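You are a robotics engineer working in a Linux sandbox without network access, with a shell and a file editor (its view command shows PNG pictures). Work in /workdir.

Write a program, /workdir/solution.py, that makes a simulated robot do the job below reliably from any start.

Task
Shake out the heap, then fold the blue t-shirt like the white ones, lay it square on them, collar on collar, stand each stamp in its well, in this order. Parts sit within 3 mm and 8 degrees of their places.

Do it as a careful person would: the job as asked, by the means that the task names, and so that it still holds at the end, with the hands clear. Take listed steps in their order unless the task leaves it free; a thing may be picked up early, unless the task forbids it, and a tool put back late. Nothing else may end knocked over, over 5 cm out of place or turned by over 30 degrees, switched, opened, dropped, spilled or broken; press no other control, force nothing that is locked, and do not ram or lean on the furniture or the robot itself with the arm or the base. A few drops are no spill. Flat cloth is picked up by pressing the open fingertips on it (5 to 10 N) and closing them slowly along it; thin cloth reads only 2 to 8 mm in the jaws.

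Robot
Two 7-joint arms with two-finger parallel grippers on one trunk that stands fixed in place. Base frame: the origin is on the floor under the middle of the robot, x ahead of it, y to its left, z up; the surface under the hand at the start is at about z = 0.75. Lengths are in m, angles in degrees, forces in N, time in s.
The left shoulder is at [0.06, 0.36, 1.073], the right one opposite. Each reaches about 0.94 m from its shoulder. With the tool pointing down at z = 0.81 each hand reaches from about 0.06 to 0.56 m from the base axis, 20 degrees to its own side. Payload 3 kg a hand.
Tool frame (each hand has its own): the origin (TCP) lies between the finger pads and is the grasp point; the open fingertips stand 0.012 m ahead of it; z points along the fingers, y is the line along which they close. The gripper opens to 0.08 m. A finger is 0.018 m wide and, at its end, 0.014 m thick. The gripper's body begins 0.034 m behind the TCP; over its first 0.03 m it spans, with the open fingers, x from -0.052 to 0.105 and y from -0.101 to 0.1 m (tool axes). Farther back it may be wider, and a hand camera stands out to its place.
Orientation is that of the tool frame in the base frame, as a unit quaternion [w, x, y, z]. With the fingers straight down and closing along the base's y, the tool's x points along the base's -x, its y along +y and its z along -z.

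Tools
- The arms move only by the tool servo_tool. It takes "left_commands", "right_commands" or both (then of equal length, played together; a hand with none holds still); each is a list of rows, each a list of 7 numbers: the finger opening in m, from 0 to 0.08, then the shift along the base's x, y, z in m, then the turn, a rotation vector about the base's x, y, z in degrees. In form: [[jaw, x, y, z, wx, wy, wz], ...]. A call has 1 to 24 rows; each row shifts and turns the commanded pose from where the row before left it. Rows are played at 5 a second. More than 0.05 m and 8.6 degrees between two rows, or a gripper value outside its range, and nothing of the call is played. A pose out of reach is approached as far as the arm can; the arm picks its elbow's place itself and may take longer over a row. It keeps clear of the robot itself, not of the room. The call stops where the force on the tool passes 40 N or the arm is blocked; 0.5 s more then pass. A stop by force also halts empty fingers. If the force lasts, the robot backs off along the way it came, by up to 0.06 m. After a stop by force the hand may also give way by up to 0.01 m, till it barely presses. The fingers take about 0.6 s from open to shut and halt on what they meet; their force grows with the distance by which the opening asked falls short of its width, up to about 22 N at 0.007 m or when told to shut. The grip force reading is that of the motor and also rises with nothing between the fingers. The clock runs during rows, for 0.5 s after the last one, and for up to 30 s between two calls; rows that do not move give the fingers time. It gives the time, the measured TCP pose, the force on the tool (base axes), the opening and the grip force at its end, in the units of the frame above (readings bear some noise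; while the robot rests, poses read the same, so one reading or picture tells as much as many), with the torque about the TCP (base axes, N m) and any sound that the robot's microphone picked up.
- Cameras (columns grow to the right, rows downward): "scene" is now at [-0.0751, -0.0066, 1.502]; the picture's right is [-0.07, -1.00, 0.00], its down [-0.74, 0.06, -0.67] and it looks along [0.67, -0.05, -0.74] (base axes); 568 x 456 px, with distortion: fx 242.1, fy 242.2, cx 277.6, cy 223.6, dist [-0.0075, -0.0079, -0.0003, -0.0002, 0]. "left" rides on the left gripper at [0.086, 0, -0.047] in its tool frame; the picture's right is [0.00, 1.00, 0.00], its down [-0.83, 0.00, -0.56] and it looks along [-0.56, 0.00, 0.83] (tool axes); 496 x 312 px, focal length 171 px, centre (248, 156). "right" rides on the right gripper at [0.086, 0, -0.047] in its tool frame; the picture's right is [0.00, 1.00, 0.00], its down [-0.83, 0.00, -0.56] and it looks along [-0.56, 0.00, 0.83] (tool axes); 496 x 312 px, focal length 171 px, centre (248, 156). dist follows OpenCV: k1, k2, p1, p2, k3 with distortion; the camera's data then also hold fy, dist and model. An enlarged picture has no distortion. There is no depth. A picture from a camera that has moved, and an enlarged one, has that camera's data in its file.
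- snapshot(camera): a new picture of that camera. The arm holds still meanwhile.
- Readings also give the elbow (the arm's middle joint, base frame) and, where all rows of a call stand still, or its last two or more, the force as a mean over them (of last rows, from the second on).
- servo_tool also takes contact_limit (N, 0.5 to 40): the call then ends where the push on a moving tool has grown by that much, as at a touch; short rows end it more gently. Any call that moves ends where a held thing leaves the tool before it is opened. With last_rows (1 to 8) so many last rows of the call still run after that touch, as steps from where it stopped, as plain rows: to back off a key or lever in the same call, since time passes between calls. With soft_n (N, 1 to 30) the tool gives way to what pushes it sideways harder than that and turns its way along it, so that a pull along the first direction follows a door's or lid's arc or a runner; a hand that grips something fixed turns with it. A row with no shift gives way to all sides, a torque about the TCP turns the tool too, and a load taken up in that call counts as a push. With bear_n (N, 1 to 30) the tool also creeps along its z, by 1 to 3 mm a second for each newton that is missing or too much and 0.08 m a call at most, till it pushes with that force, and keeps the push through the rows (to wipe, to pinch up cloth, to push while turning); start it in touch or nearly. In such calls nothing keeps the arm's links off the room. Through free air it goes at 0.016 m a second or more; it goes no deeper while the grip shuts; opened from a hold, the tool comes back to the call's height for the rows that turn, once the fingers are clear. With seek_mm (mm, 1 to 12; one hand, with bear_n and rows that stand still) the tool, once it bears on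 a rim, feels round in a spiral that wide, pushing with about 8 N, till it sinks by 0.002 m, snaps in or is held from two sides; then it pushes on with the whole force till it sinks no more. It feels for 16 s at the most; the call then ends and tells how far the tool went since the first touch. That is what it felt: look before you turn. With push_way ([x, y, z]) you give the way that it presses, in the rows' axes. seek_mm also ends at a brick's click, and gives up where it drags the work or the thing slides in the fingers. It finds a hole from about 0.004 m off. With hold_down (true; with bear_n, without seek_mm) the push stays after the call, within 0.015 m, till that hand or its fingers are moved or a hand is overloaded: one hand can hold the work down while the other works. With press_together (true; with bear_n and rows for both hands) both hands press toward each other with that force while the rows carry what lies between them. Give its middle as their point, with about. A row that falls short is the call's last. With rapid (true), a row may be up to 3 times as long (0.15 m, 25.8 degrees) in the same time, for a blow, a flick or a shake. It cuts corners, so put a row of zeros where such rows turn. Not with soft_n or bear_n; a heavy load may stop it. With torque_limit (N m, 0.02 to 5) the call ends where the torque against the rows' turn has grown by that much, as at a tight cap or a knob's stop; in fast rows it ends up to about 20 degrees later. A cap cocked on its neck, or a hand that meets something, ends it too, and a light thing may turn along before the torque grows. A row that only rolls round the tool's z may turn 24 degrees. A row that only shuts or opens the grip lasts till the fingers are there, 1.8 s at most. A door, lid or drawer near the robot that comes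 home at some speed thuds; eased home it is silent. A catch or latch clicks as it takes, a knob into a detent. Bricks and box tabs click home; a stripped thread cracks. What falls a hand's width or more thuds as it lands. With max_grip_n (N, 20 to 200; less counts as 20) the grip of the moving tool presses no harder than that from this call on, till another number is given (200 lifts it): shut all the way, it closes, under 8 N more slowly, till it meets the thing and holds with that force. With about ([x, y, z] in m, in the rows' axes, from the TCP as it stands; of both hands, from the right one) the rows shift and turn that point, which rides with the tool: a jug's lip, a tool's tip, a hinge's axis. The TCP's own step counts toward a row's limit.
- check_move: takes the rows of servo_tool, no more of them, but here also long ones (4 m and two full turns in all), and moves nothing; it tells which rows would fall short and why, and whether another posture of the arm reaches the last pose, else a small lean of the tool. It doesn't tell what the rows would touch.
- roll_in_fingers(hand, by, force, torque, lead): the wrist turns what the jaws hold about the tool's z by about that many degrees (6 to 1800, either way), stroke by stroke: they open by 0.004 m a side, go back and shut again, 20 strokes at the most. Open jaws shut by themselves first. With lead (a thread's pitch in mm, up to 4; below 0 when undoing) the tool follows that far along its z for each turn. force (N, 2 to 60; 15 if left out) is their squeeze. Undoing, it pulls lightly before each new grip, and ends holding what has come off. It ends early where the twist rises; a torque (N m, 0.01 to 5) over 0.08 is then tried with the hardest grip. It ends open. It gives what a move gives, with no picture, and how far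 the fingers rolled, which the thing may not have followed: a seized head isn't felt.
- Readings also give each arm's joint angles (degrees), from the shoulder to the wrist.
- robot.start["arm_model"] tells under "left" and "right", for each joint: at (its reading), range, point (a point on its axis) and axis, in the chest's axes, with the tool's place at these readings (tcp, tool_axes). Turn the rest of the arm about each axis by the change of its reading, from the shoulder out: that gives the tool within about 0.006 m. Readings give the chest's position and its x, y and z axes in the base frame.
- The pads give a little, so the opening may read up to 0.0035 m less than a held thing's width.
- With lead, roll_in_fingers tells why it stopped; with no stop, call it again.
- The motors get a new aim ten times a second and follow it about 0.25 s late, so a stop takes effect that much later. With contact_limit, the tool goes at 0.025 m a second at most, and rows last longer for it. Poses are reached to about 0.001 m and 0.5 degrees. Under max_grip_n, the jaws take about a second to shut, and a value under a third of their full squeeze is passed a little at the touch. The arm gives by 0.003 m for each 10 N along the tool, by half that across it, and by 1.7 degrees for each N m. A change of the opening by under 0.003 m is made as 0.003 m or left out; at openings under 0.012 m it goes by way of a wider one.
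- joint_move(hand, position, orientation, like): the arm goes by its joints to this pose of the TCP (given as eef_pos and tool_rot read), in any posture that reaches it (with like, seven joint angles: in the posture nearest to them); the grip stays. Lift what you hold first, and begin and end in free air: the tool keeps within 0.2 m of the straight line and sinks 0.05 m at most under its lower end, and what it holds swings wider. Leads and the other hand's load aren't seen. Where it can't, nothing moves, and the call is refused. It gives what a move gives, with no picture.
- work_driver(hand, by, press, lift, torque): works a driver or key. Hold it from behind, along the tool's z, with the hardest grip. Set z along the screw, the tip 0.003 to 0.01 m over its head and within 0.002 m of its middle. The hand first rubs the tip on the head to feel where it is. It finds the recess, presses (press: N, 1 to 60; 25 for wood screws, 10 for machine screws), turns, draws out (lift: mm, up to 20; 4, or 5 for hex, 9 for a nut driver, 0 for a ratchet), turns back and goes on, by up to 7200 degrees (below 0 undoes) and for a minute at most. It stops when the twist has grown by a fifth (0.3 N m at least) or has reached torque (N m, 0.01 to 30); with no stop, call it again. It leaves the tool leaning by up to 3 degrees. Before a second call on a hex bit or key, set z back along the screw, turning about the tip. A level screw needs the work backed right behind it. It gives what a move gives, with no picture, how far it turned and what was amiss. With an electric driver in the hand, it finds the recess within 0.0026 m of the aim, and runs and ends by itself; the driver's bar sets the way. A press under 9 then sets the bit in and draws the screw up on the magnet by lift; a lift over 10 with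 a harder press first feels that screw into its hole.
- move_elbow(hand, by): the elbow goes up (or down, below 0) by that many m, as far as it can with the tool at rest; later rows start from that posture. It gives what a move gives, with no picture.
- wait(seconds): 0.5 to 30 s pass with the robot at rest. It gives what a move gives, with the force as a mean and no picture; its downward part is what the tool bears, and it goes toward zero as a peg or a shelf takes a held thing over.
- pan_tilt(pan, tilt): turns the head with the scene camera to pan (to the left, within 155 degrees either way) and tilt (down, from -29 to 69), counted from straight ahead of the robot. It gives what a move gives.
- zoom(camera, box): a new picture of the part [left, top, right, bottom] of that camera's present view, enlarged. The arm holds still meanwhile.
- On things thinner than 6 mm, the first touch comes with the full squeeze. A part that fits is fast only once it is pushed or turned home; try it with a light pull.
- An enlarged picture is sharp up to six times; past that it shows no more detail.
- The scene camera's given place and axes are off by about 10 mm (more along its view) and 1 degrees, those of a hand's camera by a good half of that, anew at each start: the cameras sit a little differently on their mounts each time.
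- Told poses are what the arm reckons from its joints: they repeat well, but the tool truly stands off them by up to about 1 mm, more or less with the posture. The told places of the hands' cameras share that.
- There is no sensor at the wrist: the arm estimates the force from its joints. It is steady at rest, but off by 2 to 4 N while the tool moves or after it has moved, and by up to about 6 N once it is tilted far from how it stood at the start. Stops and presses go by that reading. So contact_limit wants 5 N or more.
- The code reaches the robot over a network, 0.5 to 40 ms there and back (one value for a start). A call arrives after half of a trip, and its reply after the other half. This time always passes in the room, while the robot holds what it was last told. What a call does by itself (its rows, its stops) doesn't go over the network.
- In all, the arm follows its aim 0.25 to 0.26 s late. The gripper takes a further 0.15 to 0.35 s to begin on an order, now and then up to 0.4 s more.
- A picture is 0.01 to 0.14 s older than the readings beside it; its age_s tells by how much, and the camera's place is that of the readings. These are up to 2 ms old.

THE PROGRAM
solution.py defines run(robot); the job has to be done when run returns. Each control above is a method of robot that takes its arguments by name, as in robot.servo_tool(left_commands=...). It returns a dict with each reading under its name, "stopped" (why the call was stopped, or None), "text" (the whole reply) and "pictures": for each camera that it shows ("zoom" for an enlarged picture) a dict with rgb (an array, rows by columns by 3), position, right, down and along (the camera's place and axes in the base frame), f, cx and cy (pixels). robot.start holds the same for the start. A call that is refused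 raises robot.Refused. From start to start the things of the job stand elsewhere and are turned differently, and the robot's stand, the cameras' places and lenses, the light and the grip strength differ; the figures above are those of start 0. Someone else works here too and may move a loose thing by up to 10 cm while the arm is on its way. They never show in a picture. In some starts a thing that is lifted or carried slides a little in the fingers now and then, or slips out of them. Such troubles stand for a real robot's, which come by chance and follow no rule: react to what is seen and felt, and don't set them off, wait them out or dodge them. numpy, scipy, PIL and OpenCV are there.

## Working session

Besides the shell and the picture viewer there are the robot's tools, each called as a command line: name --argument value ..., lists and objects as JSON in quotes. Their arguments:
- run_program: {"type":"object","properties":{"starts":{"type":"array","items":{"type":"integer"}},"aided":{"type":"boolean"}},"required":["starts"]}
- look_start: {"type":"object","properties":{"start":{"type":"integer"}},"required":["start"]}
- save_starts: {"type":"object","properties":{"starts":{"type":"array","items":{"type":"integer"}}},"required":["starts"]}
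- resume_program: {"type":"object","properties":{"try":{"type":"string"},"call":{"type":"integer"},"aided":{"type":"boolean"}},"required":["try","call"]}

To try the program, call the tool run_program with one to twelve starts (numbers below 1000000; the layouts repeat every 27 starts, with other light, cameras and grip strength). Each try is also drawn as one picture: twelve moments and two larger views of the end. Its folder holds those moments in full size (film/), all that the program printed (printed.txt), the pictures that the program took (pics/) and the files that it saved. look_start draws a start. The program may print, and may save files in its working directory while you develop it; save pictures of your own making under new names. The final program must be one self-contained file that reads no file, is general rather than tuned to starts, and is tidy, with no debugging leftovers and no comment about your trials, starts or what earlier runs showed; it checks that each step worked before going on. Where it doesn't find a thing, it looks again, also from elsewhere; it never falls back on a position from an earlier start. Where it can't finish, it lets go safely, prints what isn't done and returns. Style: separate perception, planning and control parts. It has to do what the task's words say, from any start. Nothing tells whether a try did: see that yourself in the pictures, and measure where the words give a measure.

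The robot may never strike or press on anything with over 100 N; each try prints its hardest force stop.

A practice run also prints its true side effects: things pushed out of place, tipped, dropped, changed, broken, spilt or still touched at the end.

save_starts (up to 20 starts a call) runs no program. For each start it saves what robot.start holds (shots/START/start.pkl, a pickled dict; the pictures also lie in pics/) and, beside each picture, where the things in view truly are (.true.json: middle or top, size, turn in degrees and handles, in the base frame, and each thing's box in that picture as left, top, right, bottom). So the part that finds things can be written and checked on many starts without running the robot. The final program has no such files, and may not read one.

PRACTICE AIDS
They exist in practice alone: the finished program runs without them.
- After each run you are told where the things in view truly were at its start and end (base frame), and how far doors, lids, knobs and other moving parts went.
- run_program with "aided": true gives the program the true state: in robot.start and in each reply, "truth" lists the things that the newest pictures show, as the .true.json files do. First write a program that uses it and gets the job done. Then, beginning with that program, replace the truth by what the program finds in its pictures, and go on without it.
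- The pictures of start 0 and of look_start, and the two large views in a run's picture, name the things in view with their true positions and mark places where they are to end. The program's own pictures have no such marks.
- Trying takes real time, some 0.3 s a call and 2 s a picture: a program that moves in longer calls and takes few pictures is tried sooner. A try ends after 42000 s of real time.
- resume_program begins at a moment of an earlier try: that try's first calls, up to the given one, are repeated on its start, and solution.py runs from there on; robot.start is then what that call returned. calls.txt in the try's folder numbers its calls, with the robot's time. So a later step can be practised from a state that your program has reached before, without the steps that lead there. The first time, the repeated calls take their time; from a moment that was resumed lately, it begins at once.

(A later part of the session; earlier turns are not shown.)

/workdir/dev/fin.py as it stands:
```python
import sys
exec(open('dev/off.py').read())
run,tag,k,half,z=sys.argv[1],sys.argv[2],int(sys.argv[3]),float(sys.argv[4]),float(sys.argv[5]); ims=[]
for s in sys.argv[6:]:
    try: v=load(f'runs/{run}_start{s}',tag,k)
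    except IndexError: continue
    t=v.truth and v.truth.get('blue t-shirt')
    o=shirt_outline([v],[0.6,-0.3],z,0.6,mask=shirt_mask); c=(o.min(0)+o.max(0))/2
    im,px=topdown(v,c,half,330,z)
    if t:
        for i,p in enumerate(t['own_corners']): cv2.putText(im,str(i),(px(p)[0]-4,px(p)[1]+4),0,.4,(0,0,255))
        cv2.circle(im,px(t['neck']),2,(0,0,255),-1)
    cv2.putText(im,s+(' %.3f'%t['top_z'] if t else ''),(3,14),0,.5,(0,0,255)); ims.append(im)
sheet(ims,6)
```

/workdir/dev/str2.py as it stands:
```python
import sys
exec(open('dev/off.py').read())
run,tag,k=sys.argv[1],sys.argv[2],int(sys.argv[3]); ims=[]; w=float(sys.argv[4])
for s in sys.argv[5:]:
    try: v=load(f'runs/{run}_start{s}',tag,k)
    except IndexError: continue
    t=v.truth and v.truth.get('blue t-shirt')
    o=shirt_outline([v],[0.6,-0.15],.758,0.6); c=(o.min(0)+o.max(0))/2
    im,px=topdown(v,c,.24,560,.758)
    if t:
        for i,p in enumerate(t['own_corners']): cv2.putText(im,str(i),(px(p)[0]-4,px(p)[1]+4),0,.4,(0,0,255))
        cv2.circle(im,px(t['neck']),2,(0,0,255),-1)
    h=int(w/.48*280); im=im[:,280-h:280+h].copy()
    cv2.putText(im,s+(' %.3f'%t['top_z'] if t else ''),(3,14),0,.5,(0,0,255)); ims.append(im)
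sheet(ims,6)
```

```bash
cd /workdir; python dev/str2.py 023 lay_open 0 .48 1 3 4 6 8 11 13 18 26 9 16 14; python - <<'E'
import cv2
im=cv2.imread('/workdir/v/a.png'); cv2.imwrite('/workdir/v/a.png',cv2.resize(im,None,fx=.58,fy=.58,interpolation=cv2.INTER_AREA))
E
for s in 1 3 4 6 8 11 13 18 26 9 16 14; do echo $s; grep -h "  side \|  open" runs/023_start$s/log.txt | head -7| cut -c1-130; done
```

```text
1
197/3052   open 0.9
197/3052   side 1 [ 0.773 -0.211  0.755] 180 [153. 156. 157. 159. 173. 181. 151.] 2
221/3431   side 1 [ 0.775 -0.225  0.755] 176 [76. 80. 84. 86. 86. 85. 88.] 0
221/3431   side -1 [ 0.776 -0.221  0.755] 177 [155. 155. 154. 157. 174. 197. 169.] 2
247/4005   side -1 [ 0.784 -0.205  0.755] -180 [ 91.  95.  96.  96.  94. 121.  94.] 1
260/4282   side -1 [ 0.782 -0.207  0.755] 179 [93. 95. 97. 98. 97. 96. 95.] 0
3
175/2995   open 0.9
175/2995   side 1 [ 0.791 -0.197  0.755] 177 [151. 155. 155. 157. 174. 203. 154.] 2
200/3442   side 1 [ 0.79  -0.212  0.755] 173 [82. 85. 85. 84. 85. 85. 85.] 0
200/3442   side -1 [ 0.79  -0.213  0.755] 173 [151. 158. 155. 153. 168. 182. 160.] 2
222/3902   side -1 [ 0.795 -0.198  0.755] 176 [132. 142. 146. 149. 173. 174. 140.] 2
239/4200   side -1 [ 0.801 -0.184  0.755] 178 [118. 128. 138. 144. 171. 170. 133.] 2
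395/6965   open 0.93
4
188/3228   open 0.95
188/3228   side 1 [ 0.823 -0.094  0.755] 178 [157. 159. 159. 159. 181. 198. 170.] 2
214/3663   side 1 [ 0.821 -0.104  0.755] 176 [83. 86. 88. 89. 89. 91. 91.] 0
214/3663   side -1 [ 0.822 -0.105  0.755] 176 [155. 157. 157. 156. 201. 199. 167.] 2
238/4190   side -1 [ 0.823 -0.094  0.755] 178 [68. 66. 70. 69. 67. 68. 74.] 0
471/8592   open 0.96
6
186/2583   open 0.91
186/2583   side 1 [ 0.837 -0.116  0.755] -180 [149. 154. 155. 157. 173. 187. 156.] 2
208/2885   side 1 [ 0.835 -0.131  0.755] 176 [78. 80. 84. 86. 85. 85. 87.] 0
208/2885   side -1 [ 0.836 -0.128  0.755] 177 [154. 155. 155. 154. 159. 191. 173.] 2
233/3364   side -1 [ 0.837 -0.118  0.755] 179 [ 78.  86.  96.  98.  97. 107.  99.] 0
480/8160   open 0.91
8
189/2901   open 0.92
189/2901   side 1 [ 0.827 -0.133  0.755] -179 [156. 158. 159. 159. 175. 199. 164.] 2
213/3260   side 1 [ 0.83  -0.146  0.755] 178 [81. 81. 82. 82. 82. 82. 85.] 0
213/3260   side -1 [ 0.83  -0.144  0.755] 178 [156. 155. 153. 154. 169. 186. 160.] 2
231/3492   side -1 [ 0.833 -0.128  0.755] -179 [142. 149. 150. 154. 171. 185. 146.] 2
259/4056   side -1 [ 0.834 -0.115  0.755] -179 [ 87.  87.  86.  89. 122. 136.  71.] 1
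11
209/3793   open 0.94
209/3793   side 1 [ 0.826 -0.134  0.755] -179 [161. 158. 157. 158. 166. 202. 170.] 2
235/4235   side 1 [ 0.826 -0.148  0.755] 178 [85. 84. 83. 80. 82. 82. 80.] 0
235/4236   side -1 [ 0.826 -0.149  0.755] 177 [156. 157. 155. 152. 193. 213. 133.] 2
259/4610   side -1 [ 0.829 -0.139  0.755] 179 [ 78.  77.  91.  94.  94.  96. 100.] 0
13
160/2380   open 0.93
160/2380   side 1 [ 0.816 -0.153  0.755] 178 [149. 158. 158. 159. 181. 192. 164.] 2
184/2789   side 1 [ 0.814 -0.164  0.755] 176 [94. 95. 93. 90. 86. 85. 86.] 0
184/2789   side -1 [ 0.811 -0.171  0.755] 175 [163. 162. 157. 159. 184. 201. 171.] 2
208/3283   side -1 [ 0.818 -0.162  0.755] 177 [76. 76. 75. 68. 66. 62. 62.] 0
18
176/3015   open 0.96
176/3015   side 1 [ 0.8   -0.175  0.755] 178 [149. 157. 156. 157. 202. 237. 160.] 2
199/3377   side 1 [ 0.8   -0.187  0.755] 176 [81. 79. 79. 76. 74. 73. 72.] 0
199/3377   side -1 [ 0.798 -0.187  0.755] 175 [154. 154. 152. 151. 162. 194. 173.] 2
223/3860   side -1 [ 0.804 -0.171  0.755] 176 [ 91.  91.  93.  91.  92. 112.  85.] 1
243/4424   side -1 [ 0.805 -0.172  0.755] 175 [91. 92. 93. 90. 84. 81. 71.] 0
26
186/2858   open 0.94
186/2858   side 1 [ 0.811 -0.093  0.755] 180 [157. 159. 157. 161. 197. 202. 173.] 2
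213/3267   side 1 [ 0.812 -0.105  0.755] 176 [85. 86. 88. 90. 92. 94. 96.] 0
213/3267   side -1 [ 0.812 -0.106  0.755] 177 [158. 157. 157. 157. 202. 197. 175.] 2
233/3577   side -1 [ 0.819 -0.091  0.755] -179 [149. 155. 153. 155. 203. 193. 154.] 2
257/4219   side -1 [ 0.824 -0.081  0.755] -178 [ 89.  93.  95.  96. 107. 124.  98.] 1
9
207/2874   open 0.92
207/2874   side 1 [ 0.805 -0.18   0.755] -178 [148. 157. 156. 156. 180. 220. 162.] 2
229/3241   side 1 [ 0.805 -0.191  0.755] 179 [89. 86. 85. 85. 80. 80. 82.] 0
229/3241   side -1 [ 0.805 -0.193  0.755] 178 [161. 158. 155. 155. 182. 196. 181.] 2
252/3789   side -1 [ 0.808 -0.182  0.755] 179 [83. 87. 88. 87. 86. 83. 82.] 0
16
198/3058   open 0.91
198/3058   side 1 [ 0.847 -0.091  0.755] 179 [151. 154. 155. 156. 195. 217. 175.] 2
224/3515   side 1 [ 0.844 -0.11   0.755] 175 [73. 73. 73. 74. 75. 77. 81.] 0
224/3515   side -1 [ 0.845 -0.105  0.755] 175 [150. 152. 150. 149. 162. 181. 165.] 2
248/4010   side -1 [ 0.843 -0.088  0.755] 177 [70. 71. 78. 81. 82. 80. 79.] 0
14
182/2634   open 0.92
182/2634   side 1 [ 0.838 -0.132  0.755] 178 [154. 155. 155. 157. 202. 234. 119.] 2
217/3221   side 1 [ 0.84  -0.144  0.755] 175 [87. 89. 89. 88. 84. 84. 81.] 0
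217/3221   side -1 [ 0.839 -0.147  0.755] 175 [158. 159. 158. 157. 159. 221. 184.] 2
250/3929   side -1 [ 0.84  -0.143  0.755] 176 [92. 86. 90. 92. 90. 88. 92.] 0
```

View /workdir/v/a.png

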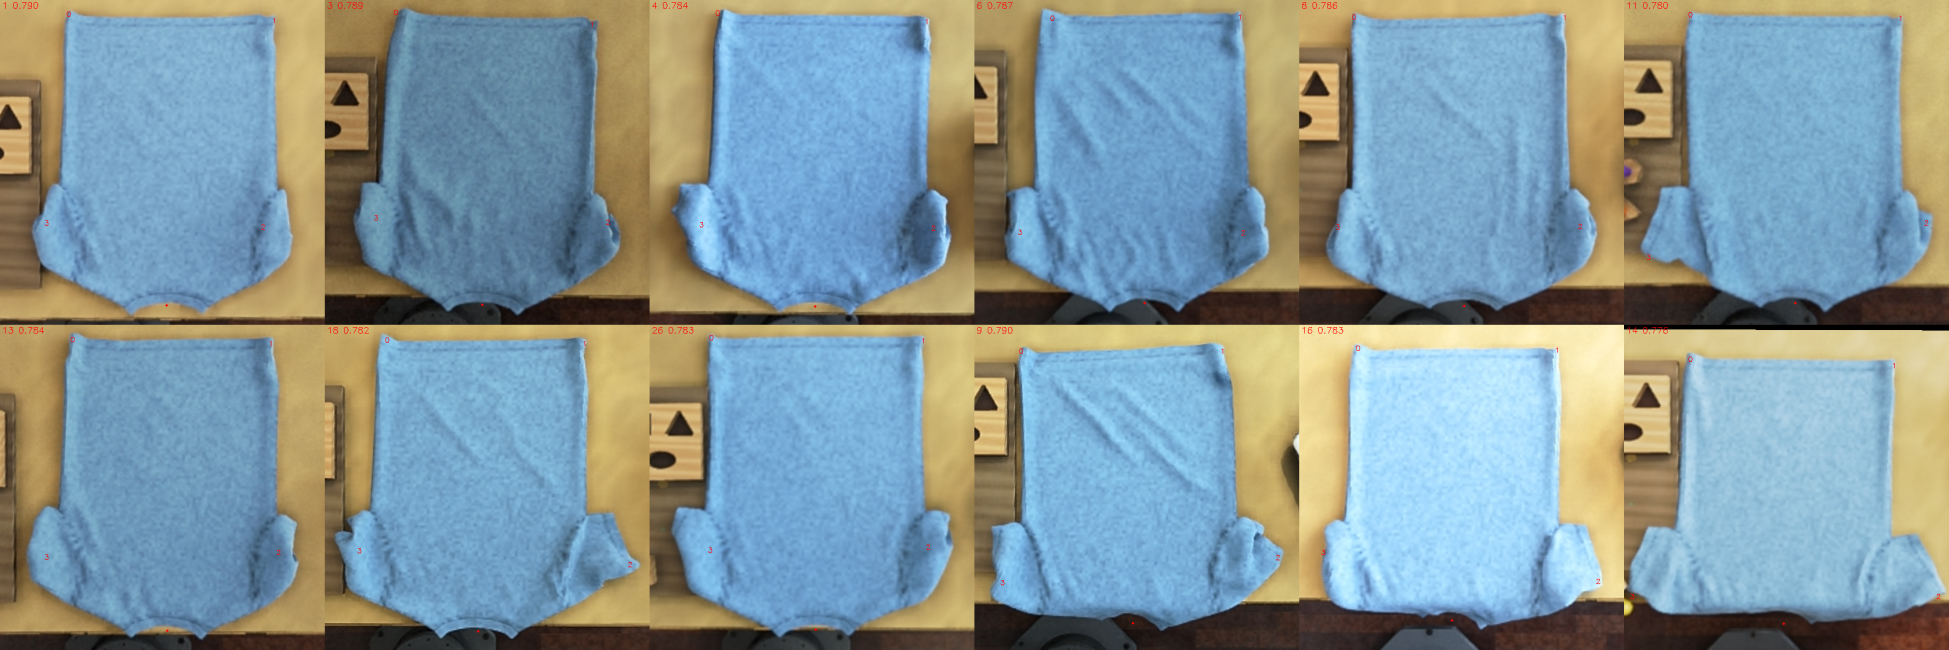

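```bash
cd /workdir; for s in 1 3 8 26 6 11 18 16 4 14; do echo == $s; awk '/  side -1/{f=1} /packet|TROUBLE/{if(f)exit} f' runs/023_start$s/log.txt | grep -v "plan" | cut -d' ' -f2- | cut -c1-150 | head -14; done; cat dev/str3.py dev/str5.py
```

```text
== 1
  side -1 [ 0.776 -0.221  0.755] 177 [155. 155. 154. 157. 174. 197. 169.] 2
    press {'l': ([0.4125, -0.0508, 0.7725], 22.7), 'r': ([0.7584, -0.082, 0.7647], 3.5)}
    press {'l': ([0.4125, -0.0506, 0.7727], 12.2), 'r': ([0.7586, -0.082, 0.7645], 5.6)}
    pinched {'l': 0.002, 'r': 0.0032}
  side -1 [ 0.784 -0.205  0.755] -180 [ 91.  95.  96.  96.  94. 121.  94.] 1
    press {'r': ([0.4597, -0.1052, 0.7676], 10.4)}
    pinched {'r': 0.0026}
  side -1 [ 0.782 -0.207  0.755] 179 [93. 95. 97. 98. 97. 96. 95.] 0
    press {'l': ([0.7674, -0.1309, 0.7693], 3.2), 'r': ([0.7625, -0.2707, 0.7681], 2.2)}
    press {'l': ([0.7675, -0.131, 0.7691], 3.8), 'r': ([0.7625, -0.2706, 0.7672], 3.4)}
    press {'l': ([0.7677, -0.1311, 0.7689], 5.7), 'r': ([0.7624, -0.2705, 0.767], 5.0)}
    pinched {'l': 0.0032, 'r': 0.0049}
== 3
  side -1 [ 0.79  -0.213  0.755] 173 [151. 158. 155. 153. 168. 182. 160.] 2
    press {'l': ([0.4222, -0.0495, 0.7725], 15.9), 'r': ([0.779, -0.0774, 0.7646], 4.0)}
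    press {'r': ([0.7792, -0.0773, 0.7644], 6.0)}
    pinched {'l': 0.0, 'r': 0.0043}
  side -1 [ 0.795 -0.198  0.755] 176 [132. 142. 146. 149. 173. 174. 140.] 2
    press {'l': ([0.4331, -0.0496, 0.7743], 21.7), 'r': ([0.7635, -0.0781, 0.7644], 0.6)}
    press {'l': ([0.433, -0.0493, 0.7745], 12.7), 'r': ([0.7637, -0.078, 0.7641], 4.3)}
    pinched {'l': 0.0, 'r': 0.0046}
  side -1 [ 0.801 -0.184  0.755] 178 [118. 128. 138. 144. 171. 170. 133.] 2
    press {'l': ([0.4477, -0.0497, 0.7753], 21.3), 'r': ([0.7285, -0.0742, 0.7647], 2.9)}
    press {'l': ([0.4476, -0.0497, 0.7756], 11.2), 'r': ([0.7286, -0.0743, 0.7646], 4.9)}
    pinched {'l': 0.0026, 'r': 0.0046}
    press {'l': ([0.802, -0.1365, 0.7741], 1.9), 'r': ([0.7893, -0.2378, 0.7684], 0.8)}
    press {'l': ([0.8014, -0.1363, 0.7728], 2.3), 'r': ([0.7893, -0.2379, 0.7661], 3.5)}
== 8
  side -1 [ 0.83  -0.144  0.755] 178 [156. 155. 153. 154. 169. 186. 160.] 2
    press {'l': ([0.4594, 0.0078, 0.7691], 8.8), 'r': ([0.8151, -0.005, 0.767], 3.1)}
    press {'r': ([0.8151, -0.005, 0.7667], 4.3)}
    pinched {'l': 0.0, 'r': 0.0036}
  side -1 [ 0.833 -0.128  0.755] -179 [142. 149. 150. 154. 171. 185. 146.] 2
    press {'l': ([0.4619, -0.0017, 0.7673], 3.9), 'r': ([0.8113, -0.0022, 0.7667], 1.7)}
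    press {'l': ([0.4622, -0.0018, 0.7672], 6.9), 'r': ([0.8114, -0.0022, 0.7665], 4.6)}
    pinched {'l': 0.0032, 'r': 0.0038}
   unwind left [ -84.   36.   72.   94.  -35.   76. -182.] [ -42.   17.   16.   95.   -5.   69. -200.] 0.0007
  side -1 [ 0.834 -0.115  0.755] -179 [ 87.  87.  86.  89. 122. 136.  71.] 1
    press {'r': ([0.5105, -0.0054, 0.765], 6.6)}
    pinched {'r': 0.0034}
    press {'l': ([0.8154, -0.0454, 0.7696], 1.3), 'r': ([0.82, -0.1796, 0.7682], 1.6)}
    press {'l': ([0.8154, -0.0453, 0.7692], 3.6), 'r': ([0.8203, -0.1797, 0.7673], 3.8)}
== 26
  side -1 [ 0.812 -0.106  0.755] 177 [158. 157. 157. 157. 202. 197. 175.] 2
    press {'r': ([0.4349, 0.0473, 0.7745], 19.4), 'l': ([0.7913, 0.0368, 0.7657], 5.2)}
    press {'r': ([0.4349, 0.0472, 0.7747], 10.6)}
    pinched {'r': 0.0, 'l': 0.0035}
  side -1 [ 0.819 -0.091  0.755] -179 [149. 155. 153. 155. 203. 193. 154.] 2
    press {'r': ([0.4483, 0.0472, 0.7747], 19.0), 'l': ([0.7924, 0.0376, 0.7658], 2.9)}
    press {'r': ([0.4482, 0.0471, 0.7748], 14.0), 'l': ([0.7926, 0.0375, 0.7656], 6.0)}
    pinched {'r': 0.0023, 'l': 0.0037}
  side -1 [ 0.824 -0.081  0.755] -178 [ 89.  93.  95.  96. 107. 124.  98.] 1
    press {'r': ([0.5187, 0.0175, 0.7679], 8.1)}
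    pinched {'r': 0.0044}
    press {'l': ([0.8055, -0.0114, 0.7694], 4.1), 'r': ([0.8047, -0.147, 0.7683], 0.0)}
    press {'r': ([0.8049, -0.1468, 0.7673], 2.6)}
    press {'r': ([0.805, -0.1467, 0.767], 4.1)}
== 6
  side -1 [ 0.836 -0.128  0.755] 177 [154. 155. 155. 154. 159. 191. 173.] 2
    press {'l': ([0.475, 0.0487, 0.7663], 6.0), 'r': ([0.8185, 0.0106, 0.7673], 2.8)}
    press {'r': ([0.8187, 0.0105, 0.767], 5.1)}
    pinched {'l': 0.0035, 'r': 0.0035}
  side -1 [ 0.837 -0.118  0.755] 179 [ 78.  86.  96.  98.  97. 107.  99.] 0
    press {'l': ([0.825, -0.0585, 0.7706], 5.2), 'r': ([0.8161, -0.1821, 0.7702], 1.4)}
    press {'r': ([0.8164, -0.1828, 0.7676], 4.3)}
    pinched {'l': 0.002, 'r': 0.0031}
== 11
  side -1 [ 0.826 -0.149  0.755] 177 [156. 157. 155. 152. 193. 213. 133.] 2
    press {'l': ([0.4943, 0.0693, 0.7771], -0.8), 'r': ([0.8093, -0.0107, 0.7665], 1.5)}
    press {'l': ([0.4944, 0.0689, 0.7761], 3.0), 'r': ([0.8096, -0.0106, 0.7662], 5.5)}
    press {'l': ([0.4944, 0.0688, 0.776], 5.1)}
    pinched {'l': 0.0035, 'r': 0.0035}
  side -1 [ 0.829 -0.139  0.755] 179 [ 78.  77.  91.  94.  94.  96. 100.] 0
    press {'l': ([0.8157, -0.0761, 0.7723], 0.5), 'r': ([0.8096, -0.2048, 0.7677], 1.1)}
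    press {'l': ([0.8155, -0.0761, 0.7713], 3.1), 'r': ([0.8096, -0.2048, 0.7668], 3.0)}
    press {'l': ([0.8158, -0.076, 0.7708], 6.5), 'r': ([0.8098, -0.2048, 0.7664], 5.7)}
    pinched {'l': 0.0039, 'r': 0.0043}
   unwind left [ 114.  -22. -136.   94.  -16.   70. -193.] [ -34.   17.    6.   95.   -2.   69. -202.] 0.0011
   unwind right [ -98.   36.  135.  152.  -56.   50. -105.] [  35.  -26.   -0.  155.  -25.   33. -126.] 0.0008
== 18
  side -1 [ 0.798 -0.187  0.755] 175 [154. 154. 152. 151. 162. 194. 173.] 2
    press {'l': ([0.438, -0.0034, 0.7669], -0.3), 'r': ([0.7861, -0.0489, 0.7653], 5.4)}
    press {'l': ([0.438, -0.0033, 0.7658], 3.5)}
    press {'l': ([0.4382, -0.0036, 0.7655], 7.6)}
    pinched {'l': 0.0023, 'r': 0.003}
  side -1 [ 0.804 -0.171  0.755] 176 [ 91.  91.  93.  91.  92. 112.  85.] 1
    press {'r': ([0.4863, -0.0529, 0.7684], 13.7)}
    pinched {'r': 0.0046}
  side -1 [ 0.805 -0.172  0.755] 175 [91. 92. 93. 90. 84. 81. 71.] 0
    press {'l': ([0.7921, -0.0985, 0.7712], 1.9), 'r': ([0.784, -0.2346, 0.7681], 0.8)}
    press {'l': ([0.7919, -0.0985, 0.7692], 1.9), 'r': ([0.7844, -0.2344, 0.7669], 4.1)}
    press {'l': ([0.792, -0.0985, 0.7684], 4.6)}
    pinched {'l': 0.0042, 'r': 0.0049}
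== 16
  side -1 [ 0.845 -0.105  0.755] 175 [150. 152. 150. 149. 162. 181. 165.] 2
    press {'l': ([0.5089, 0.0833, 0.7672], 5.6), 'r': ([0.8296, 0.0283, 0.7667], 2.6)}
    press {'r': ([0.8298, 0.0283, 0.7666], 4.6)}
    pinched {'l': 0.0036, 'r': 0.0036}
   unwind right [ -27.  -25.   52.  123.   12.   52. -160.] [  26.  -14.    6.  123.  -14.   52. -141.] 0.0008
  side -1 [ 0.843 -0.088  0.755] 177 [70. 71. 78. 81. 82. 80. 79.] 0
    press {'l': ([0.8325, -0.0332, 0.7698], 2.9), 'r': ([0.8221, -0.1496, 0.7683], -1.6)}
    press {'l': ([0.8326, -0.0335, 0.7694], 3.9), 'r': ([0.822, -0.1496, 0.7674], 2.8)}
    press {'l': ([0.8325, -0.0332, 0.7694], 5.2), 'r': ([0.822, -0.1496, 0.7671], 4.5)}
    pinched {'l': 0.0016, 'r': 0.0034}
   unwind left [ -84.   38.   73.   92.  -37.   78. -182.] [ -41.   17.   15.   95.   -5.   69. -200.] 0.0008
== 4
  side -1 [ 0.822 -0.105  0.755] 176 [155. 157. 157. 156. 201. 199. 167.] 2
    press {'l': ([0.5455, 0.1102, 0.7673], 5.1), 'r': ([0.8059, 0.0326, 0.7671], 0.5)}
    press {'r': ([0.8062, 0.0328, 0.7667], 4.3)}
    pinched {'l': 0.0034, 'r': 0.0028}
  side -1 [ 0.823 -0.094  0.755] 178 [68. 66. 70. 69. 67. 68. 74.] 0
    press {'l': ([0.8086, -0.0454, 0.7703], 3.8), 'r': ([0.8049, -0.158, 0.7678], -1.2)}
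    press {'l': ([0.8091, -0.0456, 0.7701], 4.6), 'r': ([0.8051, -0.1579, 0.767], 2.0)}
    press {'r': ([0.8061, -0.158, 0.7668], 5.7)}
    pinched {'l': 0.0022, 'r': 0.0043}
   unwind left [ -85.   40.   75.   93.  -40.   78. -180.] [ -41.   17.   15.   95.   -5.   69. -200.] 0.0005
== 14
  side -1 [ 0.839 -0.147  0.755] 175 [158. 159. 158. 157. 159. 221. 184.] 2
    press {'l': ([0.5269, 0.0846, 0.7744], 1.6), 'r': ([0.8261, -0.0051, 0.7681], 3.2)}
    press {'l': ([0.5271, 0.0844, 0.774], 5.8), 'r': ([0.8266, -0.005, 0.7678], 6.2)}
    pinched {'l': 0.0035, 'r': 0.0036}
   unwind right [ -34.  -35.   54.  127.   24.   54. -172.] [  13.  -20.   15.  128.   -8.   50. -149.] 0.0007
  side -1 [ 0.84  -0.143  0.755] 176 [92. 86. 90. 92. 90. 88. 92.] 0
    press {'l': ([0.8312, -0.0688, 0.7705], 2.1), 'r': ([0.8184, -0.2056, 0.768], 1.1)}
    press {'l': ([0.8313, -0.0689, 0.7702], 4.9), 'r': ([0.8189, -0.2057, 0.7675], 4.5)}
    pinched {'l': 0.0034, 'r': 0.0057}
import sys
exec(open('dev/off.py').read())
run=sys.argv[1]; ims=[]
for s in sys.argv[2:]:
    v=load(f'runs/{run}_start{s}','fold_sides',0)
    t=v.truth and v.truth.get('blue t-shirt')
    o=shirt_outline([v],[0.6,-0.15],.755,0.6); c=(o.min(0)+o.max(0))/2
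    im,px=topdown(v,c+[0,.03,0],.24,640,.755)
    if t:
        for i,p in enumerate(t['own_corners']): cv2.putText(im,str(i),(px(p)[0]-4,px(p)[1]+4),0,.4,(0,0,255))
    L=open(f'runs/{run}_start{s}/log.txt').read().split('side -1')[1].split('\n')
    pl=eval(L[1][L[1].index('{'):]); pr=[l for l in L if 'press' in l]; P=eval(pr[0][pr[0].index('{'):]); print(s,L[0],[l[l.index('{'):] for l in pr])
    for h in P:
        p=np.array(P[h][0]); az,le=pl[h][0],pl[h][1][0]; x=at_height(direction(az),0); y=np.cross(UP,x); p=p+x*.012*np.sin(np.radians(le))
        for sg in (1,-1): cv2.polylines(im,[np.array([px(p+sg*y*b+x*a) for a,b in ((-.009,.0175),(.009,.0175),(.009,.0315),(-.009,.0315))])],True,(0,0,255))
    im=im[:,90:510].copy(); cv2.putText(im,s,(3,14),0,.5,(0,0,255)); ims.append(im)
sheet(ims,5)
import sys
exec(open('dev/off.py').read()); sys.path.insert(0,'dev'); from layouts import layout
run=sys.argv[1]; ims=[]
for s in sys.argv[2:]:
    v=load(f'runs/{run}_start{s}','fold_sides',0); b,h,p,sh=layout(int(s)%27); o=np.array(b['centre'][:2])-[0.576,0.126]; edge=0.372+o[0]; board=np.array([0.421,0.031])+o
    O=shirt_outline([v],[0.6,-0.15],.755,0.6); c=(O.min(0)+O.max(0))/2
    im,px=topdown(v,c+[0,.03,0],.24,480,.755)
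    L=open(f'runs/{run}_start{s}/log.txt').read().split('side -1')[1]; m=re.match(r' *\[(.*?)\] (\S+)',L); F=Body(np.array(m[1].split(),float),turn(float(m[2])*UP))
    for g in side_grips(O,F,-1,edge,board,holder_balls(Body(at_height(h['centre'],HOLDER_TOP),np.eye(3)))):
        x=at_height(direction(g.az),0); y=np.cross(UP,x); p=g.path[0]
        for sg in (1,-1): cv2.polylines(im,[np.array([px(p+sg*y*b+x*a) for a,b in ((-.009,.0175),(.009,.0175),(.009,.0315),(-.009,.0315))])],True,(0,0,255))
        cv2.line(im,px(p),px(g.path[-2]),(0,0,255))
    im=im[:,70:390].copy(); cv2.putText(im,s,(3,14),0,.5,(0,0,255)); ims.append(im)
sheet(ims,6)
```

```bash
cd /workdir; python dev/str2.py 023 fold_sides 1 .30 1 3 4 6 8 11 13 18 26 9 16 14; python - <<'E'
import cv2
im=cv2.imread('/workdir/v/a.png'); cv2.imwrite('/workdir/v/a.png',cv2.resize(im,None,fx=.8,fy=.8,interpolation=cv2.INTER_AREA))
E
```

```text
(no output)
```

View /workdir/v/a.png

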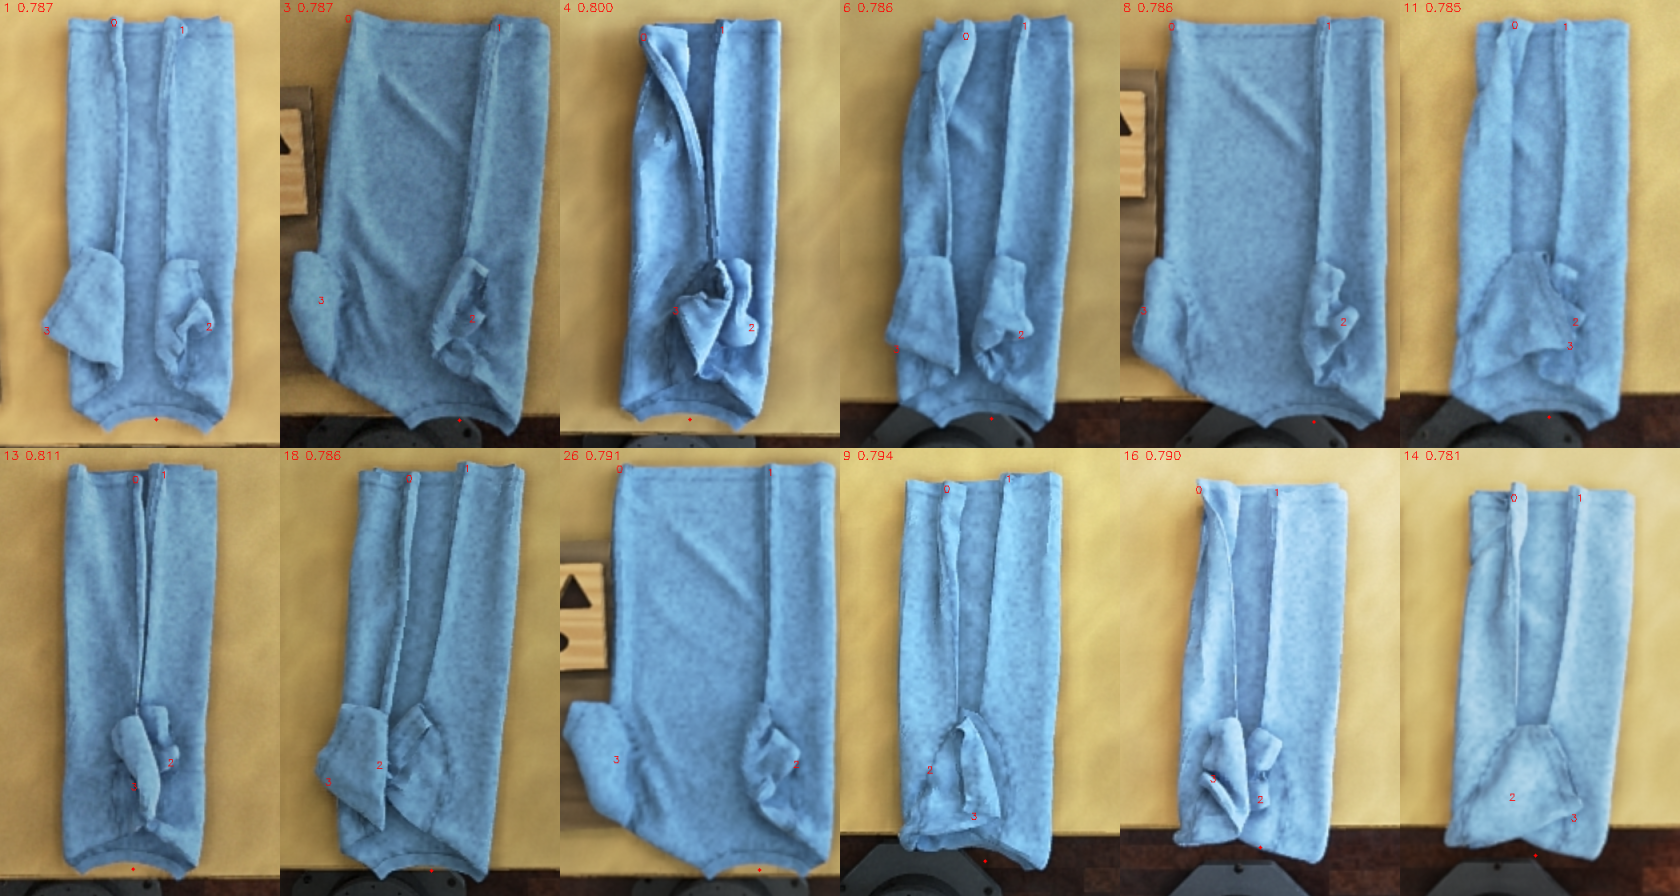

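```bash
cd /workdir; for r in 023 021; do for d in runs/${r}_start*; do s=${d##*start}; echo "$r $s $(grep -A1 '  side 1' $d/log.txt | grep -m1 plan | cut -d' ' -f7-) || $(grep -A1 '  side -1' $d/log.txt | grep -m1 plan| cut -d' ' -f7-)"; done; done; cat src/d1_reach.py; sed -n 30,84p src/a_geom.py
```

```text
023 1 0.9 {'l': (-15, [28, 22, 16], []), 'r': (0, [0, 0, 0], [])} || 0.4 {'l': (-3, [16, 16, 16], []), 'r': (-3, [0, 0, 0], [])}
023 11 3.7 {'l': (-29, [34, 34, 28], []), 'r': (1, [8, 8, 0], [])} || 2.2 {'l': (-3, [22, 22, 28], []), 'r': (12, [16, 8, 8], [15, 15, 15, 15, 15, 15])}
023 13 2.0 {'l': (-47, [28, 28, 22], []), 'r': (-2, [8, 8, 8], [])} || 1.4 {'l': (-35, [22, 28, 28], []), 'r': (-5, [16, 8, 0], [])}
023 14 4.6 {'l': (-47, [34, 34, 16], []), 'r': (-2, [8, 0, 0], [])} || 5.2 {'l': (-5, [8, 16, 22], [-15, -15, -15, -15, -15]), 'r': (40, [28, 22, 16], [15, 15, 15, 15, 15, 15])}
023 16 4.0 {'l': (-46, [34, 34, 22], []), 'r': (-1, [8, 0, 8], [])} || 6.2 {'l': (10, [28, 28, 28], []), 'r': (25, [28, 22, 22], [15, 15, 15, 15, 15, 15, 15])}
023 18 3.4 {'l': (-32, [34, 34, 16], []), 'r': (-2, [8, 0, 0], [])} || 0.5 {'l': (-5, [16, 16, 16], []), 'r': (-5, [8, 8, 8], [])}
023 26 2.3 {'l': (-30, [28, 34, 28], []), 'r': (0, [8, 8, 0], [])} || 1.6 {'r': (12, [22, 22, 22], []), 'l': (-18, [8, 16, 16], [])}
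023 3 1.3 {'l': (-3, [28, 28, 16], []), 'r': (-3, [0, 0, 0], [])} || 0.3 {'l': (-7, [16, 16, 16], []), 'r': (-7, [0, 0, 0], [])}
023 4 1.2 {'l': (-32, [28, 28, 22], []), 'r': (-2, [8, 8, 8], [])} || 5.8 {'l': (11, [28, 34, 34], [-15, -15, -15, -15, -15]), 'r': (26, [22, 16, 16], [15, 15, 15, 15, 15, 15, 15])}
023 6 2.6 {'l': (-45, [28, 28, 22], []), 'r': (0, [8, 0, 0], [])} || 2.6 {'l': (-3, [22, 22, 28], []), 'r': (27, [22, 16, 16], [])}
023 8 3.6 {'l': (-44, [34, 34, 28], []), 'r': (1, [8, 8, 0], [])} || 2.2 {'l': (-2, [28, 28, 22], []), 'r': (-2, [22, 16, 8], [])}
023 9 7.0 {'l': (-58, [40, 40, 28], []), 'r': (2, [0, 0, 0], [])} || 0.8 {'l': (-17, [16, 16, 22], []), 'r': (-2, [8, 0, 0], [])}
021 0 3.2 {'l': (-30, [34, 34, 22], []), 'r': (0, [8, 8, 0], [])} || 0.8 {'l': (-19, [22, 22, 22], []), 'r': (11, [8, 8, 8], [])}
021 10 3.4 {'l': (-47, [34, 34, 28], []), 'r': (-2, [0, 0, 0], [])} || 4.1 {'l': (10, [22, 28, 34], []), 'r': (40, [28, 28, 22], [15, 15, 15, 15, 15, 15])}
021 14 5.1 {'l': (-16, [40, 40, 22], []), 'r': (-1, [8, 0, 0], [])} || 2.5 {'l': (-49, [8, 22, 28], []), 'r': (26, [22, 16, 8], [])}
021 15 1.6 {'l': (-31, [28, 34, 22], []), 'r': (-1, [0, 0, 0], [])} || 1.3 {'r': (11, [28, 28, 34], []), 'l': (-4, [0, 0, 8], [])}
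021 16 5.6 {'l': (-1, [40, 46, 28], []), 'r': (-1, [8, 8, 8], [])} || 6.7 {'l': (-2, [8, 34, 34], [-15, -15, -15, -15, -15, -15, -15]), 'r': (43, [34, 34, 22], [15, 15, 15])}
021 2 4.0 {'l': (-31, [34, 34, 28], []), 'r': (14, [8, 0, 0], [])} || 6.0 {'l': (-48, [28, 28, 34], []), 'r': (27, [16, 16, 8], [])}
021 20 5.2 {'l': (-1, [40, 40, 22], []), 'r': (-1, [8, 8, 0], [])} || 4.7 {'l': (12, [28, 28, 28], [-15, -15, -15, -15, -15]), 'r': (42, [28, 22, 16], [])}
021 21 2.3 {'l': (-45, [28, 28, 22], []), 'r': (0, [0, 0, 0], [])} || 1.2 {'l': (-3, [28, 28, 34], []), 'r': (-3, [0, -8, 0], [])}
021 24 0.9 {'l': (-1, [28, 28, 16], []), 'r': (-1, [0, 0, 0], [])} || 0.8 {'l': (-5, [28, 22, 22], []), 'r': (-5, [0, 0, 0], [])}
021 25 1.2 {'l': (-31, [28, 22, 16], []), 'r': (-1, [0, 0, 0], [])} || 0.7 {'l': (-19, [16, 16, 16], []), 'r': (-4, [0, 0, 0], [])}
021 5 2.7 {'l': (-47, [28, 34, 28], []), 'r': (-2, [0, 0, 0], [])} || 3.7 {'l': (9, [22, 34, 34], []), 'r': (39, [28, 22, 16], [15, 15, 15, 15, 15, 15, 15])}
021 9 3.5 {'l': (-31, [34, 34, 22], []), 'r': (-1, [8, 8, 0], [])} || 1.4 {'l': (-18, [28, 34, 28], []), 'r': (12, [8, 0, 0], [])}
TRAVEL_HEIGHT = TABLE + 0.11
HAND_BALLS = np.array([[0, y, -0.067, 0.034] for y in (-0.072, -0.036, 0, 0.036, 0.072)]
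                      + [[0.086, 0, -0.052, 0.026], [0.055, 0, -0.07, 0.022], [0, 0, -0.012, 0.024]]
                      + [[0, 0, z, 0.048] for z in (-0.125, -0.18, -0.245)])
ARM_BALLS = np.array([[s, 0, 0.055] for s in (0, 0.25, 0.5, 0.75, 1)] + [[s, 0.085, 0.045] for s in (0, 0.2, 0.4)])


def other_hand(hand):
    return HANDS[hand == "left"]


def arm_joints(hand, pose):
    """Elbow (held high) and wrist of an arm in this pose, and the level direction toward its inner side."""
    shoulder, pointing = SHOULDER[hand], pose.R[..., 2]
    flange = pose.p - 0.207 * pointing
    side = unit(np.cross(UP, flange - shoulder))
    wrist = flange + 0.088 * unit(np.cross(side, pointing))
    span = np.linalg.norm(wrist - shoulder, axis=-1, keepdims=True)
    line = (wrist - shoulder) / span
    along = np.clip((0.3266 ** 2 - 0.3928 ** 2 + span ** 2) / (2 * span), -0.326, 0.326)
    elbow = shoulder + along * line + np.sqrt(0.3266 ** 2 - along ** 2) * unit(UP - line * line[..., 2:])
    return elbow, wrist, -SIDE[hand] * side


def balls_at(middles, radii):
    return np.concatenate([middles, np.broadcast_to(radii, middles.shape[:-1])[..., None]], axis=-1)


def tool_balls(pose, balls):
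    return balls_at(pose.p[..., None, :] + balls[:, :3] @ pose.R.swapaxes(-1, -2), balls[:, 3])


def arm_balls(hand, pose):
    """Balls (x, y, z, radius) that cover hand and forearm, and the reach that the arm has to spare."""
    elbow, wrist, inward = (point[..., None, :] for point in arm_joints(hand, pose))
    forearm = balls_at(wrist + (elbow - wrist) * ARM_BALLS[:, :1] + inward * ARM_BALLS[:, 1:2], ARM_BALLS[:, 2])
    return (np.concatenate([tool_balls(pose, HAND_BALLS), forearm], axis=-2),
            0.715 - np.linalg.norm(wrist[..., 0, :] - SHOULDER[hand], axis=-1))


def ball_gap(balls, others):
    """The smallest gap between each set of balls and one set of others."""
    gaps = (cdist(balls.reshape(-1, 4)[:, :3], others[:, :3]) - others[:, 3]).min(axis=1)
    return (gaps.reshape(balls.shape[:-1]) - balls[..., 3]).min(axis=-1)


def wrist_middle(hand, point):
    """The hand's heading at which its wrist is halfway between the stops."""
    line = point - SHOULDER[hand]
    return np.degrees(np.arctan2(line[..., 1], line[..., 0])) + 135 * SIDE[hand]


def wrist_room(hand, pose):
    """Degrees that the wrist can still roll before its stop."""
    return 164 - abs(pose.az - wrist_middle(hand, pose.p))


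def pose_cost(hand, pose, obstacles=None):
    """How awkward a pose is: near the end of the reach or of the wrist's roll, tilted, or close to obstacles."""
    balls, spare = arm_balls(hand, pose)
    cost = ((pose.lean / 40) ** 2 + (pose.roll / 20) ** 2 + np.maximum(0, 10 - wrist_room(hand, pose)) / 12
            + np.maximum(0, 0.015 - spare) * 200 + np.maximum(0, spare - 0.44) * 30)
    if obstacles is not None:
        fingers = np.array([[0, s * (pose.jaw / 2 + 0.008), z, 0.012] for s in (-1, 1) for z in (0.002, -0.015)])
        cost += np.maximum(0, 0.006 - ball_gap(np.concatenate([balls, tool_balls(pose, fingers)], axis=-2), obstacles)) * 500
    return cost


def viewing_poses(hand, point, height, side, wish, firmness, obstacles):
    """Poses, best first, from which the hand's camera sees a point clear of the fingers, side degrees off its middle."""
    options = []
    for az, lean in product(np.round(wish.az / 15) * 15 + np.arange(-360, 361, 15), (12, 0, -8, 24, 36)):
        R = Pose(point, az, lean).R
        sight = R @ CAMERA_AXES @ [np.tan(np.radians(side)), -0.3, 1.0]
        pose = Pose(point + sight * height / sight[2] - R @ CAMERA_IN_TOOL, az, lean)
        if wrist_room(hand, pose) > -5:
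            unwished = abs(lean - wish.lean) / 30 + abs(az - wish.az) / 150
            options.append((pose_cost(hand, pose, obstacles) + firmness * unwished, pose))
    return [pose for _, pose in sorted(options, key=lambda option: option[0])]


def sample_legs(start, legs):
    """The hands' poses, row by row, along legs."""
    hands = [hand for hand in HANDS if any(hand in leg for leg in legs)]
    now, path = dict(start), []
    for leg in legs:
        step, count = leg.get("step", 0.048), leg.get("rows", 1)
        spin = leg.get("spin", 8.0 if step <= 0.05 else 15.0)
        for hand in hands:
            a, b = now[hand], leg.get(hand, now[hand])
            angle = np.hypot(b.az - a.az, b.lean - a.lean) + abs(b.roll - a.roll)
            count = int(max(count, np.ceil(np.linalg.norm(b.p - a.p) / step - 1e-6), np.ceil(angle / spin)))
        path += [{hand: now[hand].toward(leg.get(hand, now[hand]), (i + 1) / count) for hand in hands}
                 for i in range(count)]
        now.update(path[-1])
    return path


def gap_along(start, legs):
    """The smallest gap between the arms along legs."""
    path = sample_legs(start, [{**leg, "step": 0.06, "spin": 20} for leg in legs])
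    return min(ball_gap(*[arm_balls(hand, {**start, **poses}[hand])[0] for hand in HANDS]) for poses in path)


def travel_ways(start, goals):
    """Ways up, across and down to the goals, together or in turn; those that keep the arms well apart come first."""
    def high(pose):
        return pose.but(z=max(pose.p[2], TRAVEL_HEIGHT))

    rise = {hand: high(start[hand]) for hand in goals if start[hand].p[2] < TRAVEL_HEIGHT - 0.015}
    across = {hand: high(goal) for hand, goal in goals.items()}
    down = {hand: goal for hand, goal in goals.items() if goal.p[2] < TRAVEL_HEIGHT}
    ways = [[across]]
    if len(goals) == 2:
        ways += [[{hand: across[hand]} for hand in order] for order in permutations(HANDS)]
        ways.sort(key=lambda way: -min(0.09, round(gap_along({**start, **rise}, way), 3)))
    return [[{**leg, "step": 0.035 if leg is down else 0.09} for leg in [rise, *way, down] if leg] for way in ways]


def travel_legs(start, goals):
    return travel_ways(start, goals)[0]


def parking_pose(hand, present):
    """A pose out of the way of the other arm and of the scene camera, far enough out that the upper arm leans forward."""
    if hand == "left":
        return Pose([0.63, 0.66, 1.08], np.clip(present.az, 5, 200))
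    return Pose([0.67, -0.6, 1.06], np.clip(present.az, -200, -20))
def turn(vector):
    """Rotation matrix of a rotation vector in degrees."""
    return Rotation.from_rotvec(np.radians(vector)).as_matrix()


def turn_vector(matrix):
    return np.degrees(Rotation.from_matrix(matrix).as_rotvec())


def heading(v):
    return float(np.degrees(np.arctan2(v[1], v[0])))


def direction(angle):
    return np.array([np.cos(np.radians(angle)), np.sin(np.radians(angle))])


def wrap(angle, period=360.0):
    return (angle + period / 2) % period - period / 2


def at_height(point, z):
    return np.array([point[0], point[1], z], float)


class Pose:
    """A hand's pose: az is the heading of its camera's side, lean raises that side, roll tips it sideways.

    With arrays in its fields it stands for many poses at once."""

    def __init__(self, p, az, lean=0.0, roll=0.0, jaw=0.08):
        self.p, self.az, self.lean, self.roll, self.jaw = np.array(p, float), az, lean, roll, jaw

    @property
    def R(self):
        angles = np.stack(np.broadcast_arrays(self.az, self.roll, -self.lean), axis=-1)
        axes = Rotation.from_euler("ZXY", angles.reshape(-1, 3), degrees=True).as_matrix() * [1, -1, -1]
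        return axes.reshape(angles.shape + (3,))

    def but(self, z=None, by=(0, 0, 0), **changes):
        pose = Pose(**{**vars(self), **changes})
        pose.p += by
        if z is not None:
            pose.p[2] = z
        return pose

    def toward(self, other, s):
        mix = lambda a, b: a + (b - a) * s
        return Pose(mix(self.p, other.p), mix(self.az, other.az), mix(self.lean, other.lean),
                    mix(self.roll, other.roll), other.jaw)

    def fitted(self, p, R):
        """The pose at p with orientation R, its heading counted on from this one's."""
        az, roll, lean = Rotation.from_matrix(R * [1, -1, -1]).as_euler("ZXY", degrees=True)
        return Pose(p, self.az + wrap(az - self.az), -lean, roll, self.jaw)
```

```bash
cd /workdir; cp -r src src_v9b
python dev/fin.py 023 fold_hem 0 .15 .765 1 4 6 8 11 13 18 26 9 16 14; for s in 1 4 6 8 11 13 18 26 9 16 14; do echo == $s $(awk '/packet/{f=1} /neat|TROUBLE/{if(f)exit} f' runs/023_start$s/log.txt | grep "press\|pinched" | tail -2 | cut -d' ' -f2- | cut -c1-120); done
```

```text
== 1 press {'l': ([0.5515, -0.1292, 0.7724], 8.4), 'r': ([0.5514, -0.2643, 0.7716], 4.2)} pinched {'l': 0.0065, 'r': 0.006}
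== 4 press {'l': ([0.5965, -0.0359, 0.7714], 6.1), 'r': ([0.5997, -0.145, 0.771], 6.8)} pinched {'l': 0.004, 'r': 0.0034}
== 6 press {'l': ([0.6179, -0.028, 0.77], 4.4), 'r': ([0.6079, -0.1791, 0.7716], 4.7)} pinched {'l': 0.0059, 'r': 0.0047}
== 8 press {'l': ([0.597, -0.0568, 0.772], 6.6), 'r': ([0.6091, -0.1821, 0.7706], 5.0)} pinched {'l': 0.0061, 'r': 0.0057}
== 11 press {'l': ([0.5971, -0.0653, 0.7724], 5.0), 'r': ([0.5959, -0.1947, 0.7713], 4.5)} pinched {'l': 0.0051, 'r': 0.0066}
== 13 press {'r': ([0.5814, -0.2183, 0.7709], 4.4)} pinched {'l': 0.0043, 'r': 0.006}
== 18 press {'l': ([0.5723, -0.0873, 0.7729], 5.8)} pinched {'l': 0.0042, 'r': 0.0065}
== 26 press {'r': ([0.5944, -0.1482, 0.771], 5.4)} pinched {'l': 0.0028, 'r': 0.0035}
== 9 press {'r': ([0.5795, -0.2347, 0.7709], 7.9)} pinched {'l': 0.0051, 'r': 0.0058}
== 16 press {'l': ([0.6187, -0.0046, 0.7706], 5.3)} pinched {'l': 0.0072, 'r': 0.0048}
== 14 press {'l': ([0.6101, -0.0551, 0.7716], 6.4)} pinched {'l': 0.0062, 'r': 0.0071}
```

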